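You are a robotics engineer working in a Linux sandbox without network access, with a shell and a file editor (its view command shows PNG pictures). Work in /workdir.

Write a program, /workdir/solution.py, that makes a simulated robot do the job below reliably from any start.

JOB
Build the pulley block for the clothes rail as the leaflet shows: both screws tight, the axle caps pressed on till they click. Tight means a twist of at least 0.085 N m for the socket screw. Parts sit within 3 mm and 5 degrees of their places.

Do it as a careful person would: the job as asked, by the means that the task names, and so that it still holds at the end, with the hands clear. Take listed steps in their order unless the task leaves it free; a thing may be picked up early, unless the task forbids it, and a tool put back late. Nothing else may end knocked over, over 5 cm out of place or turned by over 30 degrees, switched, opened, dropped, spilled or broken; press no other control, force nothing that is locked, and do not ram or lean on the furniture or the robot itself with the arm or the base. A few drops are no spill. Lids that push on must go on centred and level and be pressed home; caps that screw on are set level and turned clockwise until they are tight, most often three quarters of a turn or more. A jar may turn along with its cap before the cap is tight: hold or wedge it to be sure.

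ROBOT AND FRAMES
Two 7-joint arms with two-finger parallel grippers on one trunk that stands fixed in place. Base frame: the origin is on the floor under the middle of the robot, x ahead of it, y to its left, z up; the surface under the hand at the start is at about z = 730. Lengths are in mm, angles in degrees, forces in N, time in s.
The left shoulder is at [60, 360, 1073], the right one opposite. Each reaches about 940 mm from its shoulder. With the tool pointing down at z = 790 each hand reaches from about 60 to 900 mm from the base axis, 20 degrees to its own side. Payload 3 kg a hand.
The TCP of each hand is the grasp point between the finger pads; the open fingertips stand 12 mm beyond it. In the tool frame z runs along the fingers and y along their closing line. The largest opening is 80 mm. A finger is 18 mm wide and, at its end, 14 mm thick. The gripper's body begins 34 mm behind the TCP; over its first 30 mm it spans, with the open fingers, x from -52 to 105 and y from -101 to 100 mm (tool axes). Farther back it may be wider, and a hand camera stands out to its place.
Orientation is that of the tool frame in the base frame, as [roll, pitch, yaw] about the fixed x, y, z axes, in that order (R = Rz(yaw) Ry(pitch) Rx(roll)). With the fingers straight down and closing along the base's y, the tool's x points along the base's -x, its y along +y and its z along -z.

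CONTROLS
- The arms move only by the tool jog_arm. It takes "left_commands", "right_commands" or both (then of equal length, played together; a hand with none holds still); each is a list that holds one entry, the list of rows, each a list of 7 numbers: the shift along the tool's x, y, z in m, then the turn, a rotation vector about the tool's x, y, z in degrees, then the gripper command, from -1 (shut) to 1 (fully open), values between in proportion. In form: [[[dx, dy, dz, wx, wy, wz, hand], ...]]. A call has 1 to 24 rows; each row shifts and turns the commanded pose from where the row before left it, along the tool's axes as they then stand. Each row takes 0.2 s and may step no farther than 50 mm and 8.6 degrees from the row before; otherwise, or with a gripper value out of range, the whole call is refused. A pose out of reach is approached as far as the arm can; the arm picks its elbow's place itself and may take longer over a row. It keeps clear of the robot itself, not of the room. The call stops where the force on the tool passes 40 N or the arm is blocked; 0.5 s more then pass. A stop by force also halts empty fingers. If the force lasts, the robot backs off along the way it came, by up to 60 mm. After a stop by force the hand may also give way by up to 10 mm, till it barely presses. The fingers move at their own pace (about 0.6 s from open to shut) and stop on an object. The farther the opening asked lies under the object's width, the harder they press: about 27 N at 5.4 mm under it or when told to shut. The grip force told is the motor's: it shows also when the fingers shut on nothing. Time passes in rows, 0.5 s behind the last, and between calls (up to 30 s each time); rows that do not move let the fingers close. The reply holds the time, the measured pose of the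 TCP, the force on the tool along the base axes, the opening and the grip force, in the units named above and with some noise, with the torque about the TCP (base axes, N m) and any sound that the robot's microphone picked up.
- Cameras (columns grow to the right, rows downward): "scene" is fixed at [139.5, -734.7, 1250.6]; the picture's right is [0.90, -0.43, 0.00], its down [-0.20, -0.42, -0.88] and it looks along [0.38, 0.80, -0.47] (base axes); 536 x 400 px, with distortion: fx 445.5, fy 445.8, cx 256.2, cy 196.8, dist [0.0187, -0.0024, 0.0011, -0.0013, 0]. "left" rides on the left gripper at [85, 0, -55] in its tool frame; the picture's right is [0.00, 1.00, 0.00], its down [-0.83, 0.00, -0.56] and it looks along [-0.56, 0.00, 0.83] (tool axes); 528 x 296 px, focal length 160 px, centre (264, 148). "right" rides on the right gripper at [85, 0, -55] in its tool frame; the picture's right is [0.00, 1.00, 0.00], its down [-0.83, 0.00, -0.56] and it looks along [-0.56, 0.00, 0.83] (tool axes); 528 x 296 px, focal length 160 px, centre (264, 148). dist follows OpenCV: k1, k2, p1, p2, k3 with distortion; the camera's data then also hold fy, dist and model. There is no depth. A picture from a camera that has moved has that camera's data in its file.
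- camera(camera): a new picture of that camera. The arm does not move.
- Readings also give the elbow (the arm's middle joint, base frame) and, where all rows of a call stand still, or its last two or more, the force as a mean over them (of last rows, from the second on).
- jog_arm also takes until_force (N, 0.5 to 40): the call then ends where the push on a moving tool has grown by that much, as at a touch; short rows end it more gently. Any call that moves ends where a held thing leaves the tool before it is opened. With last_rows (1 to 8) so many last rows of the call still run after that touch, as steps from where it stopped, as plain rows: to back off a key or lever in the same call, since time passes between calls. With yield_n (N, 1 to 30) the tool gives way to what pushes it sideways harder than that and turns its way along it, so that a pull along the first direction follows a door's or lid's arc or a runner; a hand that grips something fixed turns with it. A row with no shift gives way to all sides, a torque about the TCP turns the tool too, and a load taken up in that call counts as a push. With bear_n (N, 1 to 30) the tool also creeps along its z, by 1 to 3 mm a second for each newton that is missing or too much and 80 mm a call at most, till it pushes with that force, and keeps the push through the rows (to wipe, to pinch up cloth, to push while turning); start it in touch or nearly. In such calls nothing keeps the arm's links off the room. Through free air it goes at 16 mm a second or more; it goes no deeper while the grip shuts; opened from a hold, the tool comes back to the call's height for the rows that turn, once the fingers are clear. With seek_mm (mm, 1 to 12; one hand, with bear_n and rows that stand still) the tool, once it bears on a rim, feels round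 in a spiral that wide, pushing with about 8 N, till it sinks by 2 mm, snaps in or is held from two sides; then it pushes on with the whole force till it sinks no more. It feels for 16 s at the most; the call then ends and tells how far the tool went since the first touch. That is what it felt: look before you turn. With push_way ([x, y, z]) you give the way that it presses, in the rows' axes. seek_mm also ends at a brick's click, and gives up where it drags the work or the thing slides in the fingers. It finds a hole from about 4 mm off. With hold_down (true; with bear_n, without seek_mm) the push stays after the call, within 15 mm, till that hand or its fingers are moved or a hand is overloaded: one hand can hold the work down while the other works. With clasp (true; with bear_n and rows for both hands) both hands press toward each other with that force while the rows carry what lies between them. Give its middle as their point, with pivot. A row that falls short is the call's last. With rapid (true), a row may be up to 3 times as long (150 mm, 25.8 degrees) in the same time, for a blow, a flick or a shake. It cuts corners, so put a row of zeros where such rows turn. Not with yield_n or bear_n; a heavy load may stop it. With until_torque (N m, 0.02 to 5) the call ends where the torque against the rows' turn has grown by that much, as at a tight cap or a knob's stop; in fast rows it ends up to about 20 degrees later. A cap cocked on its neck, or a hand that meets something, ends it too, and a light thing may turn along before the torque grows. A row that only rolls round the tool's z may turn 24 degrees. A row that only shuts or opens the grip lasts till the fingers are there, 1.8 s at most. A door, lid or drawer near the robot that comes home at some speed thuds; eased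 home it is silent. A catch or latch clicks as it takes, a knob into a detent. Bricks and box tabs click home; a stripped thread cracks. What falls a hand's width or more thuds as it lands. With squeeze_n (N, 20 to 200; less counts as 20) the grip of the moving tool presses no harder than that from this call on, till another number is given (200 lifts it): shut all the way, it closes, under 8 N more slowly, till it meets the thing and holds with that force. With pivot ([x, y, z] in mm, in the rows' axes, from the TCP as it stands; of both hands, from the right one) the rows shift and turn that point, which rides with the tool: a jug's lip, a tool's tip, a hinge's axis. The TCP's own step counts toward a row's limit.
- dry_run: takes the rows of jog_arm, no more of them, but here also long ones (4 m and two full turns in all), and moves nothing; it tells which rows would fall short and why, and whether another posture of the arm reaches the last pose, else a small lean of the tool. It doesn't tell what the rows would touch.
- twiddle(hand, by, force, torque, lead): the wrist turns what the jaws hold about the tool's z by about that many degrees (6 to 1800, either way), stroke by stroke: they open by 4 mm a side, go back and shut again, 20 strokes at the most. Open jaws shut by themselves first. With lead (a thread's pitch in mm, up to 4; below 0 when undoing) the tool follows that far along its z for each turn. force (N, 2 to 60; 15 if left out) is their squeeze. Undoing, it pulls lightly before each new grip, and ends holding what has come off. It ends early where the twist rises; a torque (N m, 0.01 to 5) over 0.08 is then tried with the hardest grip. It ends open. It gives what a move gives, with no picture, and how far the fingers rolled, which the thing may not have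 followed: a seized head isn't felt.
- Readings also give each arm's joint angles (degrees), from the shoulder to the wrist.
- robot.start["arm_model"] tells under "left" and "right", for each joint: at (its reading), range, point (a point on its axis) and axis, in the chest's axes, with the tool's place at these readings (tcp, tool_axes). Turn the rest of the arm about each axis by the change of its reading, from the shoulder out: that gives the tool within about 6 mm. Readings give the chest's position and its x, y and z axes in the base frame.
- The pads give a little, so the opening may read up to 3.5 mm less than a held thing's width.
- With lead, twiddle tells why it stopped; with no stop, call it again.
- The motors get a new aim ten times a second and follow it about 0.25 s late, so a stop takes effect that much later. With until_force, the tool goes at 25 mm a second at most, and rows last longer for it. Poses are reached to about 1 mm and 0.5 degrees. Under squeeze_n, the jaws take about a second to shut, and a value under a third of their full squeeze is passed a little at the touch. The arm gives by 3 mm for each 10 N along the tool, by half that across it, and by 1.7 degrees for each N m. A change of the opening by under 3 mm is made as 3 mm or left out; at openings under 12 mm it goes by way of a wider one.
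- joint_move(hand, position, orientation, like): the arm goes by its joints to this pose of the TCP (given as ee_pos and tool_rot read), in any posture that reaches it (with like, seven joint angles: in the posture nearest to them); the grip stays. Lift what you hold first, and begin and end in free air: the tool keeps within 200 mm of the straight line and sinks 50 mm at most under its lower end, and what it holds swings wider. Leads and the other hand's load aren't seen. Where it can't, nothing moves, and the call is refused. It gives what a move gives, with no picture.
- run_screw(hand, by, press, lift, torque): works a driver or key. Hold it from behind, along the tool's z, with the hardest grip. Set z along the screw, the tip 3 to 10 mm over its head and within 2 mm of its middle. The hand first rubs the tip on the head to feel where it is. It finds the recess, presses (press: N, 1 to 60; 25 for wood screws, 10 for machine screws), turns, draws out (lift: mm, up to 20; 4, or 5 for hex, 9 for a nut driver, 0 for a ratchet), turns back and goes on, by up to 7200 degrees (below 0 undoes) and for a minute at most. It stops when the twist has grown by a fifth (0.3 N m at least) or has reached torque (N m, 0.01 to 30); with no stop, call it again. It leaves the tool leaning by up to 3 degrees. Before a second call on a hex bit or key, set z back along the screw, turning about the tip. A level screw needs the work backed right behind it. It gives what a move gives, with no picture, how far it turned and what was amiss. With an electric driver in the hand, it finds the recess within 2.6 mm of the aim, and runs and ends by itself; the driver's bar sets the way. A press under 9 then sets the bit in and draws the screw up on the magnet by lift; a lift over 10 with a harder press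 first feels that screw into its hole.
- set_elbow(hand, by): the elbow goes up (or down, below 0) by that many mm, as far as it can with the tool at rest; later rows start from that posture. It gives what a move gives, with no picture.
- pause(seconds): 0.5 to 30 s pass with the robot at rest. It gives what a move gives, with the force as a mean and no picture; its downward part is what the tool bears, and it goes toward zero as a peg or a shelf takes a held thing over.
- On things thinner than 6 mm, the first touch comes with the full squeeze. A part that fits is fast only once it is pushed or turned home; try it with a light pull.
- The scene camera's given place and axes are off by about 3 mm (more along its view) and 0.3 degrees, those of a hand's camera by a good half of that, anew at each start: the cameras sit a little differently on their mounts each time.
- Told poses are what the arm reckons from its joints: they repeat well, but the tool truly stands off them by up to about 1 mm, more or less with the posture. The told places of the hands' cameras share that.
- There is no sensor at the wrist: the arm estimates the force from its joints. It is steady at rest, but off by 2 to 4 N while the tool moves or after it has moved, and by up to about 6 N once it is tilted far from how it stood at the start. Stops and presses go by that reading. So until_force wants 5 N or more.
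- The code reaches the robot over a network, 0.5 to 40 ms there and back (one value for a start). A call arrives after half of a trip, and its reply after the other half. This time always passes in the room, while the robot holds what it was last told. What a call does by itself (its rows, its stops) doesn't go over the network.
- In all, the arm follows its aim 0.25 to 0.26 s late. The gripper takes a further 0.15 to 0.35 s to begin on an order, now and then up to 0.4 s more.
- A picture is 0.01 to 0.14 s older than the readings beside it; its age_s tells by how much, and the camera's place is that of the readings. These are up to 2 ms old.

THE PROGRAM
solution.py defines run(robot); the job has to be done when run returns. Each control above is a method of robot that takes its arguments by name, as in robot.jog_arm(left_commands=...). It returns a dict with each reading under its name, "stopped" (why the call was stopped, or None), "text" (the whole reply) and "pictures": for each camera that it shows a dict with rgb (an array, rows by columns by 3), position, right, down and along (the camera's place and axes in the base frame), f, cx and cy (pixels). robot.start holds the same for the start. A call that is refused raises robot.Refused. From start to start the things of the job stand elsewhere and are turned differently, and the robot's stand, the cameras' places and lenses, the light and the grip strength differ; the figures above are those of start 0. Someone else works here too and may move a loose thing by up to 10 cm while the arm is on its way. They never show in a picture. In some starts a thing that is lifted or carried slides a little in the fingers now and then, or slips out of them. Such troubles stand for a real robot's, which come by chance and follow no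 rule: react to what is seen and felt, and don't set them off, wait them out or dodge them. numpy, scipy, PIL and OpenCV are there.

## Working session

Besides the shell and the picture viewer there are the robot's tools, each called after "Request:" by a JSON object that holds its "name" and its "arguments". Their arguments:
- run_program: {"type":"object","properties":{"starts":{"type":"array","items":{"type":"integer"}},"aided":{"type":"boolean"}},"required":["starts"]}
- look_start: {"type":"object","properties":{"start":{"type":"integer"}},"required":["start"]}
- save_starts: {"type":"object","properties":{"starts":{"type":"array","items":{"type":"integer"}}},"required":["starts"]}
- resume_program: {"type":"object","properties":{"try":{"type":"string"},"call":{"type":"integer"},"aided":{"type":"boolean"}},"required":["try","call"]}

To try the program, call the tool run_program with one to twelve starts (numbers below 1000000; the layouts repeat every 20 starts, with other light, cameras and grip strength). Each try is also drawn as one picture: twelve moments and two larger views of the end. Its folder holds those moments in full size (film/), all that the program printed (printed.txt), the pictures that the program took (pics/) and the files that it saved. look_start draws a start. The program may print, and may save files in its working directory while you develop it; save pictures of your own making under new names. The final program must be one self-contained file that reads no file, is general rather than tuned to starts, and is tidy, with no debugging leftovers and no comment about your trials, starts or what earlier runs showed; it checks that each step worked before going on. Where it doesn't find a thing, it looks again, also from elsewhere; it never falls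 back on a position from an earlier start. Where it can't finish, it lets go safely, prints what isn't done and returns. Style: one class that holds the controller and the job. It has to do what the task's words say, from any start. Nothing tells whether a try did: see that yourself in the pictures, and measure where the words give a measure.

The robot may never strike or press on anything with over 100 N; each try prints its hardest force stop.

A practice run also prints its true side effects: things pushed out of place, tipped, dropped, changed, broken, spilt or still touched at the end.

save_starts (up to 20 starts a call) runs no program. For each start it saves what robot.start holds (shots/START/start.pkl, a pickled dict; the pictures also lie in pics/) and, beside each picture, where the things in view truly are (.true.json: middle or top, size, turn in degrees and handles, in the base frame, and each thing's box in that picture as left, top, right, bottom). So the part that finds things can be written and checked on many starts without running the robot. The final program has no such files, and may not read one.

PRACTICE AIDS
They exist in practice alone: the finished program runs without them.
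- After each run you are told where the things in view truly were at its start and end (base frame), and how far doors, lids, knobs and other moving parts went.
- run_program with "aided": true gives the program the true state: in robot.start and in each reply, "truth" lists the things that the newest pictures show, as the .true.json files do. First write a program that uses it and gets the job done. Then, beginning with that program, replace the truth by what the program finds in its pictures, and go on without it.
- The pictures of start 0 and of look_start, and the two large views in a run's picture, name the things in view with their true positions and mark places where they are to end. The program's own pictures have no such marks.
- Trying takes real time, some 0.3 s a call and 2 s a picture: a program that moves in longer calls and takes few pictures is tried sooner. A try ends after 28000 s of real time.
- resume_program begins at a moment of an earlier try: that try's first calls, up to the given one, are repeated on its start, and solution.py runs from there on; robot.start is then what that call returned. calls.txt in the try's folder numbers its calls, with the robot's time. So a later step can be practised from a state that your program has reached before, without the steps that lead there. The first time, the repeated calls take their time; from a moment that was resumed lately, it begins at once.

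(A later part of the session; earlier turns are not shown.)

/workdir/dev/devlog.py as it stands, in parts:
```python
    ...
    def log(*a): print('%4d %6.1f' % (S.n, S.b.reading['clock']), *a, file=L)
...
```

Request:
{"name": "run_program", "arguments": {"starts": [60,62,64,65,67,69,72,77], "aided": true}}

```text
start 60: the program ran to its end; ended at 815 s after 403 calls; force stops 0; side effects: none; picture: runs/014_start60/film.png
truly, at the start (base frame, mm): upper cheek middle [573.0, 1.0, 758.0], turned -90.0 degrees; axle middle [395.0, 165.0, 769.0], turned -90.0 degrees; flanged bush middle [277.0, 128.0, 751.0], turned 54.0 degrees; large sheave middle [606.0, 285.0, 749.0], turned -171.0 degrees; axle middle [450.0, 165.0, 769.0], turned -90.0 degrees; flanged bush middle [376.0, -12.0, 751.0], turned 100.0 degrees; small sheave middle [585.0, 192.0, 749.0], turned 137.0 degrees; hanging eye middle [471.0, 339.0, 741.0], turned -49.0 degrees; spacer middle [364.0, -314.0, 741.0], turned 142.0 degrees; axle cap middle [306.0, -115.0, 748.0], turned -177.0 degrees; socket screw middle [445.0, -165.0, 769.0], turned -90.0 degrees; axle cap middle [483.0, -209.0, 748.0], turned 33.0 degrees; socket screw middle [495.0, -165.0, 769.0], turned -90.0 degrees; hex screwdriver middle [540.0, -255.0, 815.0], turned -90.0 degrees; pulley leaflet middle [768.0, -40.0, 863.0], turned -86.0 degrees; lower cheek middle [475.0, 1.0, 748.0], turned -90.0 degrees
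truly, at the end (base frame, mm): upper cheek middle [475.0, 1.0, 778.0], turned -90.0 degrees; axle middle [475.0, -25.0, 769.0], turned -92.0 degrees; large sheave middle [475.0, 25.0, 763.0], turned 143.0 degrees; axle middle [475.0, 25.0, 769.0], turned -94.0 degrees; flanged bush middle [476.0, 25.0, 763.0], turned 66.0 degrees; small sheave middle [475.0, -25.0, 763.0], turned 88.0 degrees; hanging eye middle [477.0, 86.0, 761.0], turned -91.0 degrees; spacer middle [474.0, -66.0, 761.0], turned 139.0 degrees; axle cap middle [306.0, -115.0, 748.0], turned -177.0 degrees; socket screw middle [474.0, -66.0, 767.0], turned 86.0 degrees; axle cap middle [483.0, -209.0, 748.0], turned 33.0 degrees; socket screw middle [476.0, 70.0, 767.0], turned 93.0 degrees
Trying to insert a screw: the socket screw stays 33 mm above its seat
Trying to insert a screw: the socket screw stays 21 mm above its seat
Trying to tighten a screw: the screw is not tight yet
Trying to put the screwdriver back: the hex screwdriver stays 43 mm above its seat
Trying to put the screwdriver back: the hex screwdriver stays 43 mm above its seat
Trying to put the screwdriver back: the hex screwdriver stays 42 mm above its seat
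Trying to put the screwdriver back: the hex screwdriver is not in its seat
Not done: put the screwdriver back; set an axle cap on; press an axle cap home; set an axle cap on; press an axle cap home

start 62: the program ran to its end; ended at 610 s after 345 calls; force stops 0; side effects: none; picture: runs/014_start62/film.png
truly, at the start (base frame, mm): upper cheek middle [573.0, -49.0, 758.0], turned -90.0 degrees; axle middle [395.0, 115.0, 769.0], turned -90.0 degrees; flanged bush middle [274.0, 46.0, 751.0], turned -74.0 degrees; large sheave middle [568.0, 109.0, 749.0], turned 171.0 degrees; axle middle [450.0, 115.0, 769.0], turned -90.0 degrees; flanged bush middle [417.0, 182.0, 751.0], turned 142.0 degrees; small sheave middle [610.0, 182.0, 749.0], turned 125.0 degrees; hanging eye middle [298.0, -100.0, 753.0], turned 65.0 degrees; spacer middle [307.0, -291.0, 753.0], turned 124.0 degrees; axle cap middle [379.0, -403.0, 736.0], turned 23.0 degrees; socket screw middle [445.0, -215.0, 769.0], turned -90.0 degrees; axle cap middle [444.0, -391.0, 736.0], turned -114.0 degrees; socket screw middle [495.0, -215.0, 769.0], turned -90.0 degrees; hex screwdriver middle [540.0, -305.0, 815.0], turned -90.0 degrees; lower cheek middle [475.0, -49.0, 748.0], turned -90.0 degrees; pulley board middle [445.0, -50.0, 760.0], turned -90.0 degrees
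truly, at the end (base frame, mm): upper cheek middle [476.0, -48.0, 778.0], turned -92.0 degrees; axle middle [475.0, -75.0, 769.0], turned -84.0 degrees; large sheave middle [476.0, -26.0, 763.0], turned 156.0 degrees; axle middle [476.0, -25.0, 769.0], turned -83.0 degrees; small sheave middle [475.0, -76.0, 763.0], turned 67.0 degrees; hanging eye middle [476.0, 36.0, 761.0], turned -90.0 degrees; axle cap middle [379.0, -403.0, 736.0], turned 23.0 degrees; socket screw middle [445.0, -215.0, 769.0], turned -90.0 degrees; axle cap middle [444.0, -391.0, 736.0], turned -114.0 degrees; socket screw middle [367.0, -150.0, 746.0], turned 66.0 degrees; hex screwdriver middle [540.0, -305.0, 815.0], turned -90.0 degrees
Trying to insert a screw: the socket screw stays 21 mm above its seat
Trying to insert a screw: the socket screw stays 32 mm above its seat
Trying to insert a screw: the socket screw stays 33 mm above its seat
Trying to insert a screw: the socket screw is not to be found
Not done: insert a screw; run a screw in; insert a screw; run a screw in; tighten a screw; tighten a screw; put the screwdriver back; set an axle cap on; press an axle cap home; set an axle cap on; press an axle cap home

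start 64: the program ran to its end; ended at 622 s after 339 calls; force stops 0; side effects: none; picture: runs/014_start64/film.png
truly, at the start (base frame, mm): upper cheek middle [673.0, -99.0, 758.0], turned -90.0 degrees; axle middle [495.0, 65.0, 769.0], turned -90.0 degrees; flanged bush middle [424.0, 128.0, 751.0], turned 23.0 degrees; large sheave middle [598.0, 224.0, 737.0], turned -99.0 degrees; axle middle [550.0, 65.0, 769.0], turned -90.0 degrees; flanged bush middle [372.0, -65.0, 751.0], turned 38.0 degrees; small sheave middle [660.0, 33.0, 749.0], turned -130.0 degrees; hanging eye middle [452.0, -93.0, 753.0], turned 34.0 degrees; spacer middle [539.0, 213.0, 740.0], turned 0.0 degrees; axle cap middle [426.0, -318.0, 748.0], turned -143.0 degrees; socket screw middle [545.0, -265.0, 769.0], turned -90.0 degrees; axle cap middle [431.0, -236.0, 748.0], turned 12.0 degrees; socket screw middle [595.0, -265.0, 769.0], turned -90.0 degrees; hex screwdriver middle [640.0, -355.0, 815.0], turned -90.0 degrees; lower cheek middle [575.0, -99.0, 748.0], turned -90.0 degrees; pulley leaflet middle [899.0, -103.0, 863.0], turned -85.0 degrees
truly, at the end (base frame, mm): upper cheek middle [575.0, -99.0, 778.0], turned -91.0 degrees; axle middle [575.0, -126.0, 769.0], turned -91.0 degrees; flanged bush middle [575.0, -126.0, 763.0], turned 28.0 degrees; large sheave middle [576.0, -76.0, 763.0], turned -99.0 degrees; axle middle [575.0, -76.0, 769.0], turned -91.0 degrees; flanged bush middle [576.0, -76.0, 763.0], turned 37.0 degrees; small sheave middle [575.0, -126.0, 763.0], turned -128.0 degrees; hanging eye middle [576.0, -15.0, 761.0], turned -91.0 degrees; spacer middle [574.0, -166.0, 761.0], turned -176.0 degrees; axle cap middle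 [575.0, -76.0, 791.0], turned -143.0 degrees; socket screw middle [574.0, -166.0, 767.0], turned 83.0 degrees; axle cap middle [575.0, -126.0, 792.0], turned 12.0 degrees; socket screw middle [576.0, -30.0, 767.0], turned 82.0 degrees; hex screwdriver middle [640.0, -356.0, 815.0], turned -90.0 degrees
The pulley block is built.

start 65: the program ran to its end; ended at 84 s after 57 calls; force stops 0; side effects: none; picture: runs/014_start65/film.png
truly, at the start (base frame, mm): upper cheek middle [723.0, 51.0, 758.0], turned -90.0 degrees; axle middle [545.0, 215.0, 769.0], turned -90.0 degrees; flanged bush middle [441.0, 158.0, 751.0], turned -95.0 degrees; large sheave middle [697.0, 346.0, 747.0], turned 101.0 degrees; axle middle [600.0, 215.0, 769.0], turned -90.0 degrees; flanged bush middle [501.0, 369.0, 739.0], turned 2.0 degrees; small sheave middle [738.0, 181.0, 749.0], turned -108.0 degrees; hanging eye middle [607.0, -208.0, 753.0], turned 155.0 degrees; spacer middle [453.0, 286.0, 753.0], turned 47.0 degrees; axle cap middle [489.0, -233.0, 748.0], turned -86.0 degrees; socket screw middle [595.0, -115.0, 769.0], turned -90.0 degrees; axle cap middle [433.0, -18.0, 748.0], turned 48.0 degrees; socket screw middle [645.0, -115.0, 769.0], turned -90.0 degrees; hex screwdriver middle [690.0, -205.0, 815.0], turned -90.0 degrees; lower cheek middle [625.0, 51.0, 748.0], turned -90.0 degrees; pulley board middle [595.0, 50.0, 760.0], turned -90.0 degrees
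truly, at the end (base frame, mm): upper cheek middle [723.0, 51.0, 758.0], turned -90.0 degrees; axle middle [545.0, 215.0, 769.0], turned -90.0 degrees; flanged bush middle [441.0, 158.0, 751.0], turned -95.0 degrees; large sheave middle [697.0, 346.0, 747.0], turned 101.0 degrees; axle middle [600.0, 215.0, 769.0], turned -90.0 degrees; flanged bush middle [501.0, 369.0, 739.0], turned 2.0 degrees; small sheave middle [738.0, 181.0, 749.0], turned -108.0 degrees; hanging eye middle [607.0, -208.0, 753.0], turned 155.0 degrees; spacer middle [453.0, 286.0, 753.0], turned 47.0 degrees; axle cap middle [489.0, -233.0, 748.0], turned -86.0 degrees; socket screw middle [595.0, -115.0, 769.0], turned -90.0 degrees; axle cap middle [433.0, -18.0, 748.0], turned 48.0 degrees; socket screw middle [645.0, -115.0, 769.0], turned -90.0 degrees
Trying to find the bench and the parts: the right hand did not get through
Trying to find the bench and the parts: the pictures of the cheeks do not agree
Trying to find the bench and the parts: the pictures of the cheeks do not agree
Trying to find the bench and the parts: the pictures of the cheeks do not agree
Not done: find the bench and the parts; fit the axle; fit the axle; fit the flanged bush; fit the flanged bush; fit the large sheave; fit the small sheave; fit the hanging eye; fit the spacer; fit the upper cheek; insert a screw; run a screw in; insert a screw; run a screw in; tighten a screw; tighten a screw; put the screwdriver back; set an axle cap on; press an axle cap home; set an axle cap on; press an axle cap home

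start 67: the program ran to its end; ended at 819 s after 392 calls; force stops 0; side effects: none; picture: runs/014_start67/film.png
truly, at the start (base frame, mm): upper cheek middle [623.0, -49.0, 758.0], turned -90.0 degrees; axle middle [445.0, 115.0, 769.0], turned -90.0 degrees; flanged bush middle [358.0, 173.0, 751.0], turned 95.0 degrees; large sheave middle [587.0, 283.0, 737.0], turned 51.0 degrees; axle middle [500.0, 115.0, 769.0], turned -90.0 degrees; flanged bush middle [349.0, 93.0, 751.0], turned 91.0 degrees; small sheave middle [552.0, 115.0, 749.0], turned 18.0 degrees; hanging eye middle [387.0, 273.0, 741.0], turned 53.0 degrees; spacer middle [537.0, -282.0, 753.0], turned -38.0 degrees; axle cap middle [458.0, -120.0, 748.0], turned -139.0 degrees; socket screw middle [495.0, -215.0, 769.0], turned -90.0 degrees; axle cap middle [410.0, -155.0, 748.0], turned 44.0 degrees; socket screw middle [545.0, -215.0, 769.0], turned -90.0 degrees; hex screwdriver middle [590.0, -305.0, 815.0], turned -90.0 degrees; pulley leaflet middle [828.0, -157.0, 863.0], turned -95.0 degrees; lower cheek middle [525.0, -49.0, 748.0], turned -90.0 degrees
truly, at the end (base frame, mm): upper cheek middle [526.0, -50.0, 778.0], turned -90.0 degrees; axle middle [525.0, -76.0, 769.0], turned -34.0 degrees; large sheave middle [526.0, -27.0, 763.0], turned 75.0 degrees; axle middle [526.0, -26.0, 769.0], turned -11.0 degrees; flanged bush middle [526.0, -26.0, 763.0], turned 139.0 degrees; small sheave middle [525.0, -76.0, 763.0], turned 14.0 degrees; hanging eye middle [526.0, 35.0, 761.0], turned -90.0 degrees; spacer middle [524.0, -117.0, 761.0], turned -60.0 degrees; axle cap middle [526.0, -26.0, 791.0], turned -125.0 degrees; socket screw middle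 [524.0, -116.0, 767.0], turned 114.0 degrees; axle cap middle [525.0, -76.0, 791.0], turned 41.0 degrees; socket screw middle [526.0, 20.0, 767.0], turned 78.0 degrees; hex screwdriver middle [590.0, -305.0, 815.0], turned -89.0 degrees
Trying to fit the upper cheek: the upper cheek stays 4 mm above its seat
Trying to fit the upper cheek: the upper cheek stays 3 mm above its seat
Trying to fit the upper cheek: the upper cheek stays 3 mm above its seat
Trying to insert a screw: the socket screw stays 34 mm above its seat
Trying to insert a screw: the socket screw stays 19 mm above its seat
The pulley block is built.

start 69: the program ran to its end; ended at 810 s after 450 calls; force stops 0; side effects: none; picture: runs/014_start69/film.png
truly, at the start (base frame, mm): upper cheek middle [673.0, -99.0, 758.0], turned -90.0 degrees; axle middle [495.0, 65.0, 769.0], turned -90.0 degrees; flanged bush middle [405.0, 24.0, 751.0], turned -113.0 degrees; large sheave middle [637.0, 220.0, 737.0], turned -78.0 degrees; axle middle [550.0, 65.0, 769.0], turned -90.0 degrees; flanged bush middle [485.0, 24.0, 751.0], turned -46.0 degrees; small sheave middle [667.0, 145.0, 749.0], turned -3.0 degrees; hanging eye middle [484.0, -274.0, 753.0], turned 38.0 degrees; spacer middle [412.0, -311.0, 753.0], turned 46.0 degrees; axle cap middle [451.0, -426.0, 736.0], turned 18.0 degrees; socket screw middle [545.0, -265.0, 769.0], turned -90.0 degrees; axle cap middle [380.0, -142.0, 748.0], turned -10.0 degrees; socket screw middle [595.0, -265.0, 769.0], turned -90.0 degrees; hex screwdriver middle [640.0, -355.0, 815.0], turned -90.0 degrees; lower cheek middle [575.0, -99.0, 748.0], turned -90.0 degrees; pulley board middle [545.0, -100.0, 760.0], turned -90.0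 degrees
truly, at the end (base frame, mm): upper cheek middle [575.0, -98.0, 778.0], turned -89.0 degrees; large sheave middle [575.0, -76.0, 763.0], turned -78.0 degrees; hanging eye middle [575.0, -14.0, 761.0], turned -90.0 degrees; spacer middle [574.0, -166.0, 761.0], turned 151.0 degrees; axle cap middle [574.0, -76.0, 791.0], turned 99.0 degrees; socket screw middle [575.0, -166.0, 767.0], turned 81.0 degrees; axle cap middle [575.0, -126.0, 791.0], turned -8.0 degrees; socket screw middle [575.0, -30.0, 767.0], turned 75.0 degrees; hex screwdriver middle [640.0, -355.0, 815.0], turned -90.0 degrees
Trying to fit the spacer: the spacer stays 7 mm above its seat
Trying to tighten a screw: the hex screwdriver slipped from the fingers
Trying to tighten a screw: the hex screwdriver is not to be found
The pulley block is built.

start 72: the program ran to its end; ended at 429 s after 248 calls; force stops 0; side effects: none; picture: runs/014_start72/film.png
truly, at the start (base frame, mm): upper cheek middle [623.0, -49.0, 758.0], turned -90.0 degrees; axle middle [445.0, 115.0, 769.0], turned -90.0 degrees; flanged bush middle [473.0, 252.0, 744.0], turned -38.0 degrees; large sheave middle [618.0, 82.0, 749.0], turned 177.0 degrees; axle middle [500.0, 115.0, 769.0], turned -90.0 degrees; flanged bush middle [368.0, -16.0, 751.0], turned -177.0 degrees; small sheave middle [607.0, 283.0, 737.0], turned -176.0 degrees; hanging eye middle [396.0, -173.0, 753.0], turned 113.0 degrees; spacer middle [322.0, -126.0, 753.0], turned -73.0 degrees; axle cap middle [355.0, -312.0, 748.0], turned 87.0 degrees; socket screw middle [495.0, -215.0, 769.0], turned -90.0 degrees; axle cap middle [370.0, -233.0, 748.0], turned 170.0 degrees; socket screw middle [545.0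, -215.0, 769.0], turned -90.0 degrees; hex screwdriver middle [590.0, -305.0, 815.0], turned -90.0 degrees; lower cheek middle [525.0, -49.0, 748.0], turned -90.0 degrees; pulley board middle [495.0, -50.0, 760.0], turned -90.0 degrees
truly, at the end (base frame, mm): upper cheek middle [526.0, -50.0, 778.0], turned -91.0 degrees; axle middle [525.0, -76.0, 769.0], turned -90.0 degrees; flanged bush middle [526.0, -77.0, 763.0], turned -100.0 degrees; large sheave middle [526.0, -27.0, 763.0], turned 178.0 degrees; axle middle [526.0, -26.0, 769.0], turned -89.0 degrees; flanged bush middle [526.0, -26.0, 763.0], turned -177.0 degrees; small sheave middle [525.0, -77.0, 763.0], turned -175.0 degrees; hanging eye middle [525.0, 36.0, 761.0], turned -90.0 degrees; spacer middle [526.0, -116.0, 761.0], turned -74.0 degrees; axle cap middle [355.0, -312.0, 748.0], turned 87.0 degrees; socket screw middle [495.0, -215.0, 769.0], turned -90.0 degrees; axle cap middle [370.0, -233.0, 748.0], turned 169.0 degrees; socket screw middle [549.0, -240.0, 758.0], turned -61.0 degrees; hex screwdriver middle [590.0, -305.0, 815.0], turned -90.0 degrees
Trying to fit the hanging eye: the hanging eye slipped from the fingers
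Trying to fit the hanging eye: the hand met something on its way down
Trying to insert a screw: the socket screw stays 21 mm above its seat
Trying to insert a screw: the socket screw stays 17 mm above its seat
Trying to insert a screw: the hand finds no room at the socket screw
Trying to insert a screw: the hand finds no room at the socket screw
Not done: insert a screw; run a screw in; insert a screw; run a screw in; tighten a screw; tighten a screw; put the screwdriver back; set an axle cap on; press an axle cap home; set an axle cap on; press an axle cap home

start 77: the program ran to its end; ended at 815 s after 444 calls; force stops 0; side effects: none; picture: runs/014_start77/film.png
truly, at the start (base frame, mm): upper cheek middle [573.0, -49.0, 758.0], turned -90.0 degrees; axle middle [395.0, 115.0, 769.0], turned -90.0 degrees; flanged bush middle [338.0, 37.0, 751.0], turned 24.0 degrees; large sheave middle [578.0, 256.0, 745.0], turned 159.0 degrees; axle middle [450.0, 115.0, 769.0], turned -90.0 degrees; flanged bush middle [473.0, 263.0, 739.0], turned -143.0 degrees; small sheave middle [580.0, -212.0, 749.0], turned 103.0 degrees; hanging eye middle [278.0, -13.0, 753.0], turned -91.0 degrees; spacer middle [425.0, -169.0, 753.0], turned 39.0 degrees; axle cap middle [333.0, -43.0, 748.0], turned -73.0 degrees; socket screw middle [445.0, -215.0, 769.0], turned -90.0 degrees; axle cap middle [336.0, -224.0, 748.0], turned -44.0 degrees; socket screw middle [495.0, -215.0, 769.0], turned -90.0 degrees; hex screwdriver middle [540.0, -305.0, 815.0], turned -90.0 degrees; pulley leaflet middle [772.0, -134.0, 863.0], turned -98.0 degrees; lower cheek middle [475.0, -49.0, 748.0], turned -90.0 degrees
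truly, at the end (base frame, mm): upper cheek middle [475.0, -49.0, 778.0], turned -91.0 degrees; axle middle [475.0, -76.0, 769.0], turned -89.0 degrees; flanged bush middle [475.0, -26.0, 763.0], turned 24.0 degrees; large sheave middle [475.0, -26.0, 763.0], turned 46.0 degrees; axle middle [475.0, -26.0, 769.0], turned -147.0 degrees; small sheave middle [474.0, -76.0, 763.0], turned 147.0 degrees; hanging eye middle [476.0, 35.0, 761.0], turned -91.0 degrees; spacer middle [474.0, -116.0, 761.0], turned 53.0 degrees; axle cap middle [475.0, -76.0, 791.0], turned -73.0 degrees; socket screw middle [474.0, -116.0, 767.0], turned 69.0 degrees; axle cap middle [475.0, -26.0, 791.0], turned -44.0 degrees; socket screw middle [476.0, 20.0, 767.0], turned 80.0 degrees; hex screwdriver middle [540.0, -305.0, 815.0], turned -90.0 degrees
Trying to fit the axle: the axle slipped from the fingers
Trying to fit the axle: the hand finds no room at the axle
Trying to fit the axle: the hand finds no room at the axle
Trying to fit the hanging eye: the hanging eye stays 3 mm above its seat
The pulley block is built.
```

```bash
cd /workdir/dev; cat > held.py <<'EOF'
import sys,re,numpy as np
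for r in sys.argv[1:]:
    print('==',r); cur=None; seq=[]
    def flush():
        if seq and (max(np.linalg.norm(s[1]-seq[0][1]) for s in seq)>1.9 or max(s[2] for s in seq)>2 or np.linalg.norm(seq[0][1])>2.5): print(' ',cur,' '.join('%d:%s t%d w%.1f'%(n,d.round().astype(int),t,w) for n,d,t,w in seq[:7]))
        seq.clear()
    for l in open(f'/workdir/runs/{r}/log.txt'):
        if ' TAKE ' in l: flush(); cur=l.split('TAKE')[1].strip()
        m=re.search(r'w (\S+) HELD truth-est \[(.*?)\] tilt (\d+)',l)
        if m: seq.append((int(l.split()[0]),np.array(m[2].split(),float),int(m[3]),float(m[1])))
        if 'SNAG' in l: flush(); print('    ',l.strip()[:110])
    flush()
EOF
python3 held.py 014_start{60,62,64,67,69,72,77} | cut -c1-230
```

```text
== 014_start60
  right socket screw 218:[-2 -1  0] t1 w8.6 219:[-1 -1  0] t0 w8.6 220:[-1 -1  0] t1 w8.6 221:[-1 -2  0] t2 w8.6 222:[ 0 -2  2] t3 w8.2 223:[-1 -3  2] t4 w8.2
     223  396.6 SNAG RuntimeError('the socket screw stays 33 mm above its seat')
  right socket screw 224:[-2 -2  2] t4 w8.2 225:[-1 -3  1] t3 w8.2 226:[-1 -3  2] t4 w8.2 227:[-1 -3  2] t5 w8.2 228:[ 0 -2  2] t1 w8.2 229:[ 0 -2  2] t2 w8.2
  right socket screw 241:[ 1 -2  0] t4 w8.6 242:[ 0 -2  0] t5 w8.6 243:[ 1 -2  0] t4 w8.6 244:[ 0 -2  0] t3 w8.6 245:[-1 -2  1] t4 w8.2 246:[-1 -2  1] t4 w8.2
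     246  438.5 SNAG RuntimeError('the socket screw stays 21 mm above its seat')
  right socket screw 247:[-1 -2  1] t4 w8.2 248:[-1 -2  2] t3 w8.2 249:[-1 -2  1] t3 w8.2 250:[-1 -2  1] t4 w8.2 251:[-2 -3  1] t4 w8.2 252:[-2 -3  1] t5 w8.2
  right hex screwdriver 296:[ 0 -1  1] t0 w25.4 297:[0 1 1] t0 w25.4 298:[1 0 1] t0 w25.4 299:[1 1 1] t0 w25.4 300:[1 0 1] t0 w25.4 301:[1 0 1] t1 w25.4 302:[0 0 1] t1 w25.4
     339  656.5 SNAG RuntimeError('the screw is not tight yet')
  right hex screwdriver 340:[-3  1  1] t3 w25.7 341:[ 1 -1  1] t2 w25.4 342:[1 2 1] t2 w25.4 343:[1 1 2] t2 w25.4 344:[2 1 1] t2 w25.4 345:[2 1 2] t2 w25.4 346:[2 1 2] t2 w25.4
     369  721.7 SNAG RuntimeError('the hex screwdriver stays 43 mm above its seat')
  right hex screwdriver 370:[-2 -4  2] t6 w25.4 371:[-3 -5  2] t6 w25.4 372:[-3 -5  2] t6 w25.4 373:[-3 -5  2] t6 w25.4 374:[-3 -5  2] t6 w25.4 375:[-2 -5  2] t7 w25.4
     375  744.7 SNAG RuntimeError('the hex screwdriver stays 43 mm above its seat')
  right hex screwdriver 376:[-3 -6  2] t6 w25.4 377:[-2 -5  2] t6 w25.4 378:[-3 -5  2] t6 w25.4 379:[-3 -5  2] t6 w25.4 380:[-3 -6  2] t8 w25.4 381:[-3 -6  3] t8 w25.4
     381  767.9 SNAG RuntimeError('the hex screwdriver stays 42 mm above its seat')
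  right hex screwdriver 382:[-3 -6  2] t8 w25.4 383:[-4 -6  2] t8 w25.4 384:[-3 -6  2] t8 w25.4 385:[-3 -6  2] t8 w25.4 386:[-4 -7  3] t12 w25.4 387:[-4 -7  2] t9 w25.4
     401  807.4 SNAG RuntimeError('the hex screwdriver is not in its seat')
== 014_start62
  left small sheave 121:[0 0 0] t0 w38.9 122:[ 0 -1 -1] t0 w38.9 123:[0 0 0] t2 w38.9 124:[0 0 0] t4 w38.9 125:[0 0 0] t3 w38.9 126:[0 0 0] t4 w38.9
  right hanging eye 156:[-2  0  0] t0 w30.0 157:[ 1 -3  0] t0 w30.0 158:[ 1 -2  0] t0 w30.0 159:[ 1 -2  0] t1 w30.0 160:[ 0 -2  0] t1 w29.7 161:[ 0 -2  0] t0 w29.7
  right spacer 176:[-2  1 -1] t2 w18.8 177:[-3  1  0] t12 w18.8 178:[-2  1  0] t12 w18.8
  right socket screw 226:[-1  0  0] t1 w8.9 227:[ 0 -1  1] t2 w8.9 228:[0 0 0] t2 w8.9 229:[ 0 -1  0] t3 w8.9 230:[ 1 -2  2] t2 w8.2 231:[ 1 -2  2] t2 w8.2
     231  377.4 SNAG RuntimeError('the socket screw stays 21 mm above its seat')
  right socket screw 232:[1 0 2] t2 w8.2 233:[ 0 -1  2] t2 w8.2 234:[ 0 -2  2] t2 w8.2 235:[ 0 -1  2] t3 w8.2 236:[0 0 2] t1 w8.2 237:[ 0 -1  2] t1 w8.2
  right socket screw 250:[ 0 -1  0] t2 w8.6 251:[0 0 0] t1 w8.6 252:[-1  0  0] t2 w8.6 253:[-1  0  0] t2 w8.6 254:[ 0 -1  2] t2 w8.2 255:[ 0 -1  2] t3 w8.2
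     255  428.2 SNAG RuntimeError('the socket screw stays 32 mm above its seat')
  right socket screw 256:[ 0 -2  2] t3 w8.2 257:[ 0 -1  2] t3 w8.2 258:[ 0 -1  2] t3 w8.2 259:[ 0 -1  2] t4 w8.2 260:[ 0 -1  2] t3 w8.2 261:[ 0 -1  2] t2 w8.2
  right socket screw 274:[0 0 0] t1 w8.2 275:[0 0 0] t1 w8.2 276:[-1  0  0] t2 w8.6 277:[-1 -1  0] t3 w8.6 278:[0 0 2] t1 w8.2 279:[0 0 2] t1 w8.2
     279  482.4 SNAG RuntimeError('the socket screw stays 33 mm above its seat')
  right socket screw 280:[0 0 2] t1 w8.2 281:[0 0 1] t56 w8.2 282:[0 0 1] t56 w8.2
     343  602.5 SNAG RuntimeError('the socket screw is not to be found')
== 014_start64
  right hanging eye 142:[1 1 0] t0 w29.8 143:[ 0 -1 -1] t0 w29.8 144:[ 0 -1 -1] t0 w29.8
  left spacer 160:[0 0 1] t90 w18.5 161:[ 0  2 -1] t10 w18.5 162:[ 0  2 -1] t10 w18.5 163:[0 1 0] t10 w18.5
== 014_start67
  right spacer 155:[0 2 0] t1 w18.8 156:[-1  2  0] t1 w18.8 157:[-1  1  0] t1 w18.8 158:[-1  1  0] t1 w18.8 159:[-1  1  3] t6 w18.8 160:[0 1 3] t6 w18.8
  right upper cheek 175:[-1  1  0] t0 w51.5 176:[-1  1 -4] t1 w51.5 177:[-1  2 -4] t0 w51.5 178:[-1  2 -4] t0 w51.5 179:[-1  2 -3] t0 w51.5 180:[ 0  2 -4] t0 w51.5
     180  311.7 SNAG RuntimeError('the upper cheek stays 4 mm above its seat')
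  right upper cheek 181:[-1  1 -3] t0 w51.5 182:[-1  2 -4] t0 w51.5 183:[-1  1 -4] t0 w51.5 184:[-1  2 -4] t0 w51.5 185:[-1  2 -4] t0 w51.5 186:[-1  2 -4] t0 w51.5
     186  336.1 SNAG RuntimeError('the upper cheek stays 3 mm above its seat')
  right upper cheek 187:[-1  2 -4] t0 w51.5 188:[-1  2 -4] t0 w51.5 189:[ 0  1 -4] t0 w51.5 190:[-1  2 -4] t0 w51.5 191:[-1  1 -3] t0 w51.5 192:[-1  2 -3] t0 w51.5
     192  360.0 SNAG RuntimeError('the upper cheek stays 3 mm above its seat')
  right upper cheek 193:[-1  2 -4] t1 w51.5 194:[ 0  0 -4] t1 w51.5 195:[ 0  0 -4] t1 w51.5
  right socket screw 258:[-1  1  0] t1 w8.9 259:[-1  1  0] t1 w8.9 260:[-2  0  0] t2 w8.9 261:[-2  1  0] t3 w8.9 262:[-2  0  1] t3 w8.6 263:[-2 -1  1] t4 w8.6
     263  539.8 SNAG RuntimeError('the socket screw stays 34 mm above its seat')
  right socket screw 264:[-2  0  1] t4 w8.2 265:[-1  0  1] t4 w8.2 266:[-1  0  1] t4 w8.2 267:[-1  0  1] t4 w8.2 268:[-1  1  1] t3 w8.6 269:[-1  1  1] t3 w8.6
     269  562.8 SNAG RuntimeError('the socket screw stays 19 mm above its seat')
  right socket screw 270:[-1  1  1] t3 w8.6 271:[-2  0  1] t3 w8.6 272:[-1  1  1] t3 w8.6 273:[-2  0  1] t4 w8.6 274:[-1  4  1] t7 w8.6 275:[-1  4  1] t6 w8.6
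  right hex screwdriver 316:[-1  2  1] t0 w25.7 317:[-2 -1  0] t0 w25.7 318:[-2  0  0] t0 w25.7 319:[-2  0  0] t0 w25.7 320:[-2  0  1] t0 w25.7 321:[-2  0  0] t0 w25.7 322:[-2  0  0] t0 w25.7
== 014_start69
  right hanging eye 138:[-1  0  0] t0 w30.0 139:[1 0 0] t0 w30.0 140:[ 1  0 -1] t0 w30.0
  right spacer 170:[0 0 0] t0 w18.8 171:[-1  0 -7] t2 w18.4 172:[-1  0 -6] t2 w18.4 173:[-1 -1 -6] t2 w18.4 174:[-1  0 -6] t4 w18.4 175:[-1  0 -7] t3 w18.4
     175  279.8 SNAG RuntimeError('the spacer stays 7 mm above its seat')
  right spacer 176:[ 0  0 -7] t3 w18.4 177:[ 0  0 -6] t3 w18.4 178:[ 1  0 -7] t2 w18.4
  right spacer 190:[-1 -1  1] t0 w19.2 191:[ 0 -1  1] t1 w19.2 192:[ 0 -1  1] t1 w19.2 193:[-1 -1  1] t0 w19.2 194:[ 0 -1  1] t5 w19.2 195:[ 0 -1  1] t5 w18.8
  right hex screwdriver 285:[  0  -1 -54] t0 w0.0
     285  524.9 SNAG RuntimeError('the hex screwdriver slipped from the fingers')
     322  587.1 SNAG RuntimeError('the hex screwdriver is not to be found')
  right hex screwdriver 333:[-1  0  1] t0 w27.2 334:[1 0 1] t0 w27.2 335:[0 0 1] t0 w27.2 336:[0 0 1] t0 w27.2 337:[0 1 1] t0 w27.2 338:[0 1 1] t0 w27.2 339:[0 0 1] t1 w27.2
  right axle cap 388:[ 0 -1  0] t180 w18.0 389:[0 0 0] t95 w18.0 390:[0 0 0] t95 w18.0
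  right axle cap 402:[0 0 1] t90 w18.0 403:[-1  1  0] t10 w18.0 404:[-1  1  0] t10 w18.0
== 014_start72
  right hanging eye 141:[0 0 0] t0 w30.0 142:[-16 -22 -32] t0 w0.0
     142  229.6 SNAG RuntimeError('the hanging eye slipped from the fingers')
     152  244.9 SNAG RuntimeError('the hand met something on its way down')
  right hanging eye 163:[-1  0  0] t0 w30.0 164:[ 0 -2  0] t1 w30.0 165:[ 0 -1  0] t1 w30.0 166:[ 0 -2  0] t0 w30.0 167:[ 0 -1  0] t1 w30.0 168:[ 0 -1  0] t1 w30.0
  right socket screw 218:[-1  0  0] t2 w8.7 219:[0 0 0] t2 w8.7 220:[-1 -1  1] t2 w8.7 221:[-1 -1  1] t3 w8.7 222:[-1 -2  2] t4 w8.4 223:[ 0 -2  2] t6 w8.4
     223  365.2 SNAG RuntimeError('the socket screw stays 21 mm above its seat')
  right socket screw 224:[-1 -2  2] t5 w8.4 225:[-1 -2  2] t5 w8.4 226:[-1 -2  2] t6 w8.4 227:[ 0 -3  2] t7 w8.4 228:[-1 -2  2] t8 w8.7 229:[-2 -2  3] t10 w8.7
     229  389.4 SNAG RuntimeError('the socket screw stays 17 mm above its seat')
  right socket screw 230:[-2 -3  3] t10 w8.7 231:[-2 -3  3] t10 w8.7 232:[-2 -3  3] t13 w8.7 233:[-2 -3  4] t14 w8.7 234:[ -4 -14  17] t60 w8.7 235:[ -4 -14  16] t60 w8.7
     241  416.5 SNAG RuntimeError('the hand finds no room at the socket screw')
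     246  423.2 SNAG RuntimeError('the hand finds no room at the socket screw')
== 014_start77
  left axle 39:[ 0 -1  0] t0 w9.1 40:[ 35 108 -49] t90 w0.0
     40   72.4 SNAG RuntimeError('the axle slipped from the fingers')
     50   91.6 SNAG RuntimeError('the hand finds no room at the axle')
     80  134.9 SNAG RuntimeError('the hand finds no room at the axle')
  left axle 91:[0 0 0] t90 w8.7 92:[0 1 0] t90 w8.7 93:[0 0 0] t90 w8.7
  left axle 105:[0 0 0] t90 w8.7 106:[0 0 0] t0 w8.7 107:[0 0 0] t0 w8.7
  left large sheave 184:[1 0 0] t17 w49.0 185:[-1  0  0] t1 w49.0 186:[-1  0 -1] t1 w49.0
  right hanging eye 233:[0 1 0] t0 w29.6 234:[ 0  0 -4] t4 w29.6 235:[ 0  1 -3] t4 w29.6 236:[ 0  1 -4] t4 w29.6 237:[ 0  0 -4] t2 w29.6 238:[ 1  0 -4] t3 w29.6
     238  383.6 SNAG RuntimeError('the hanging eye stays 3 mm above its seat')
  right hanging eye 239:[ 0  1 -3] t3 w29.6 240:[ 0  0 -4] t4 w29.6 241:[ 1  0 -4] t4 w29.6
  right hex screwdriver 369:[0 2 0] t0 w25.5 370:[-1 -1  0] t0 w25.5 371:[-2 -1  0] t0 w25.5 372:[-2 -1  0] t0 w25.5 373:[-2 -1  0] t0 w25.5 374:[-1  0  0] t0 w25.5 375:[-2  0  0] t0 w25.5
```

```bash
cd /workdir; ls dev runs; wc -l dev/p*.py
```

```text
dev:
base0.py
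base1.py
build.py
cal.pkl
collect.py
core.py
devlog.py
hand_ov.py
held.py
ld.py
mock.py
mont.py
p1.py
p1_old.py
p2.py
p_bench.py
p_hand.py
p_shapes.py
rp.py
shapes.py
shapes_old.py
t1.py
t_bench.py
t_cal.py
t_cal2.py
t_col.py
t_col2.py
t_det.py
t_parts.py
t_plan.py
tv.py
vt.py

runs:
002_start0
003_start0
004_start0
005_start0
006_start0
007_start0
008_start0
009_start0
010_start0
011_start24
011_start25
011_start29
011_start32
013_start40
014_start60
014_start62
014_start64
014_start65
014_start67
014_start69
014_start72
014_start77
  360 dev/p1.py
  314 dev/p1_old.py
  562 dev/p2.py
   33 dev/p_bench.py
   57 dev/p_hand.py
   66 dev/p_shapes.py
 1392 total
```

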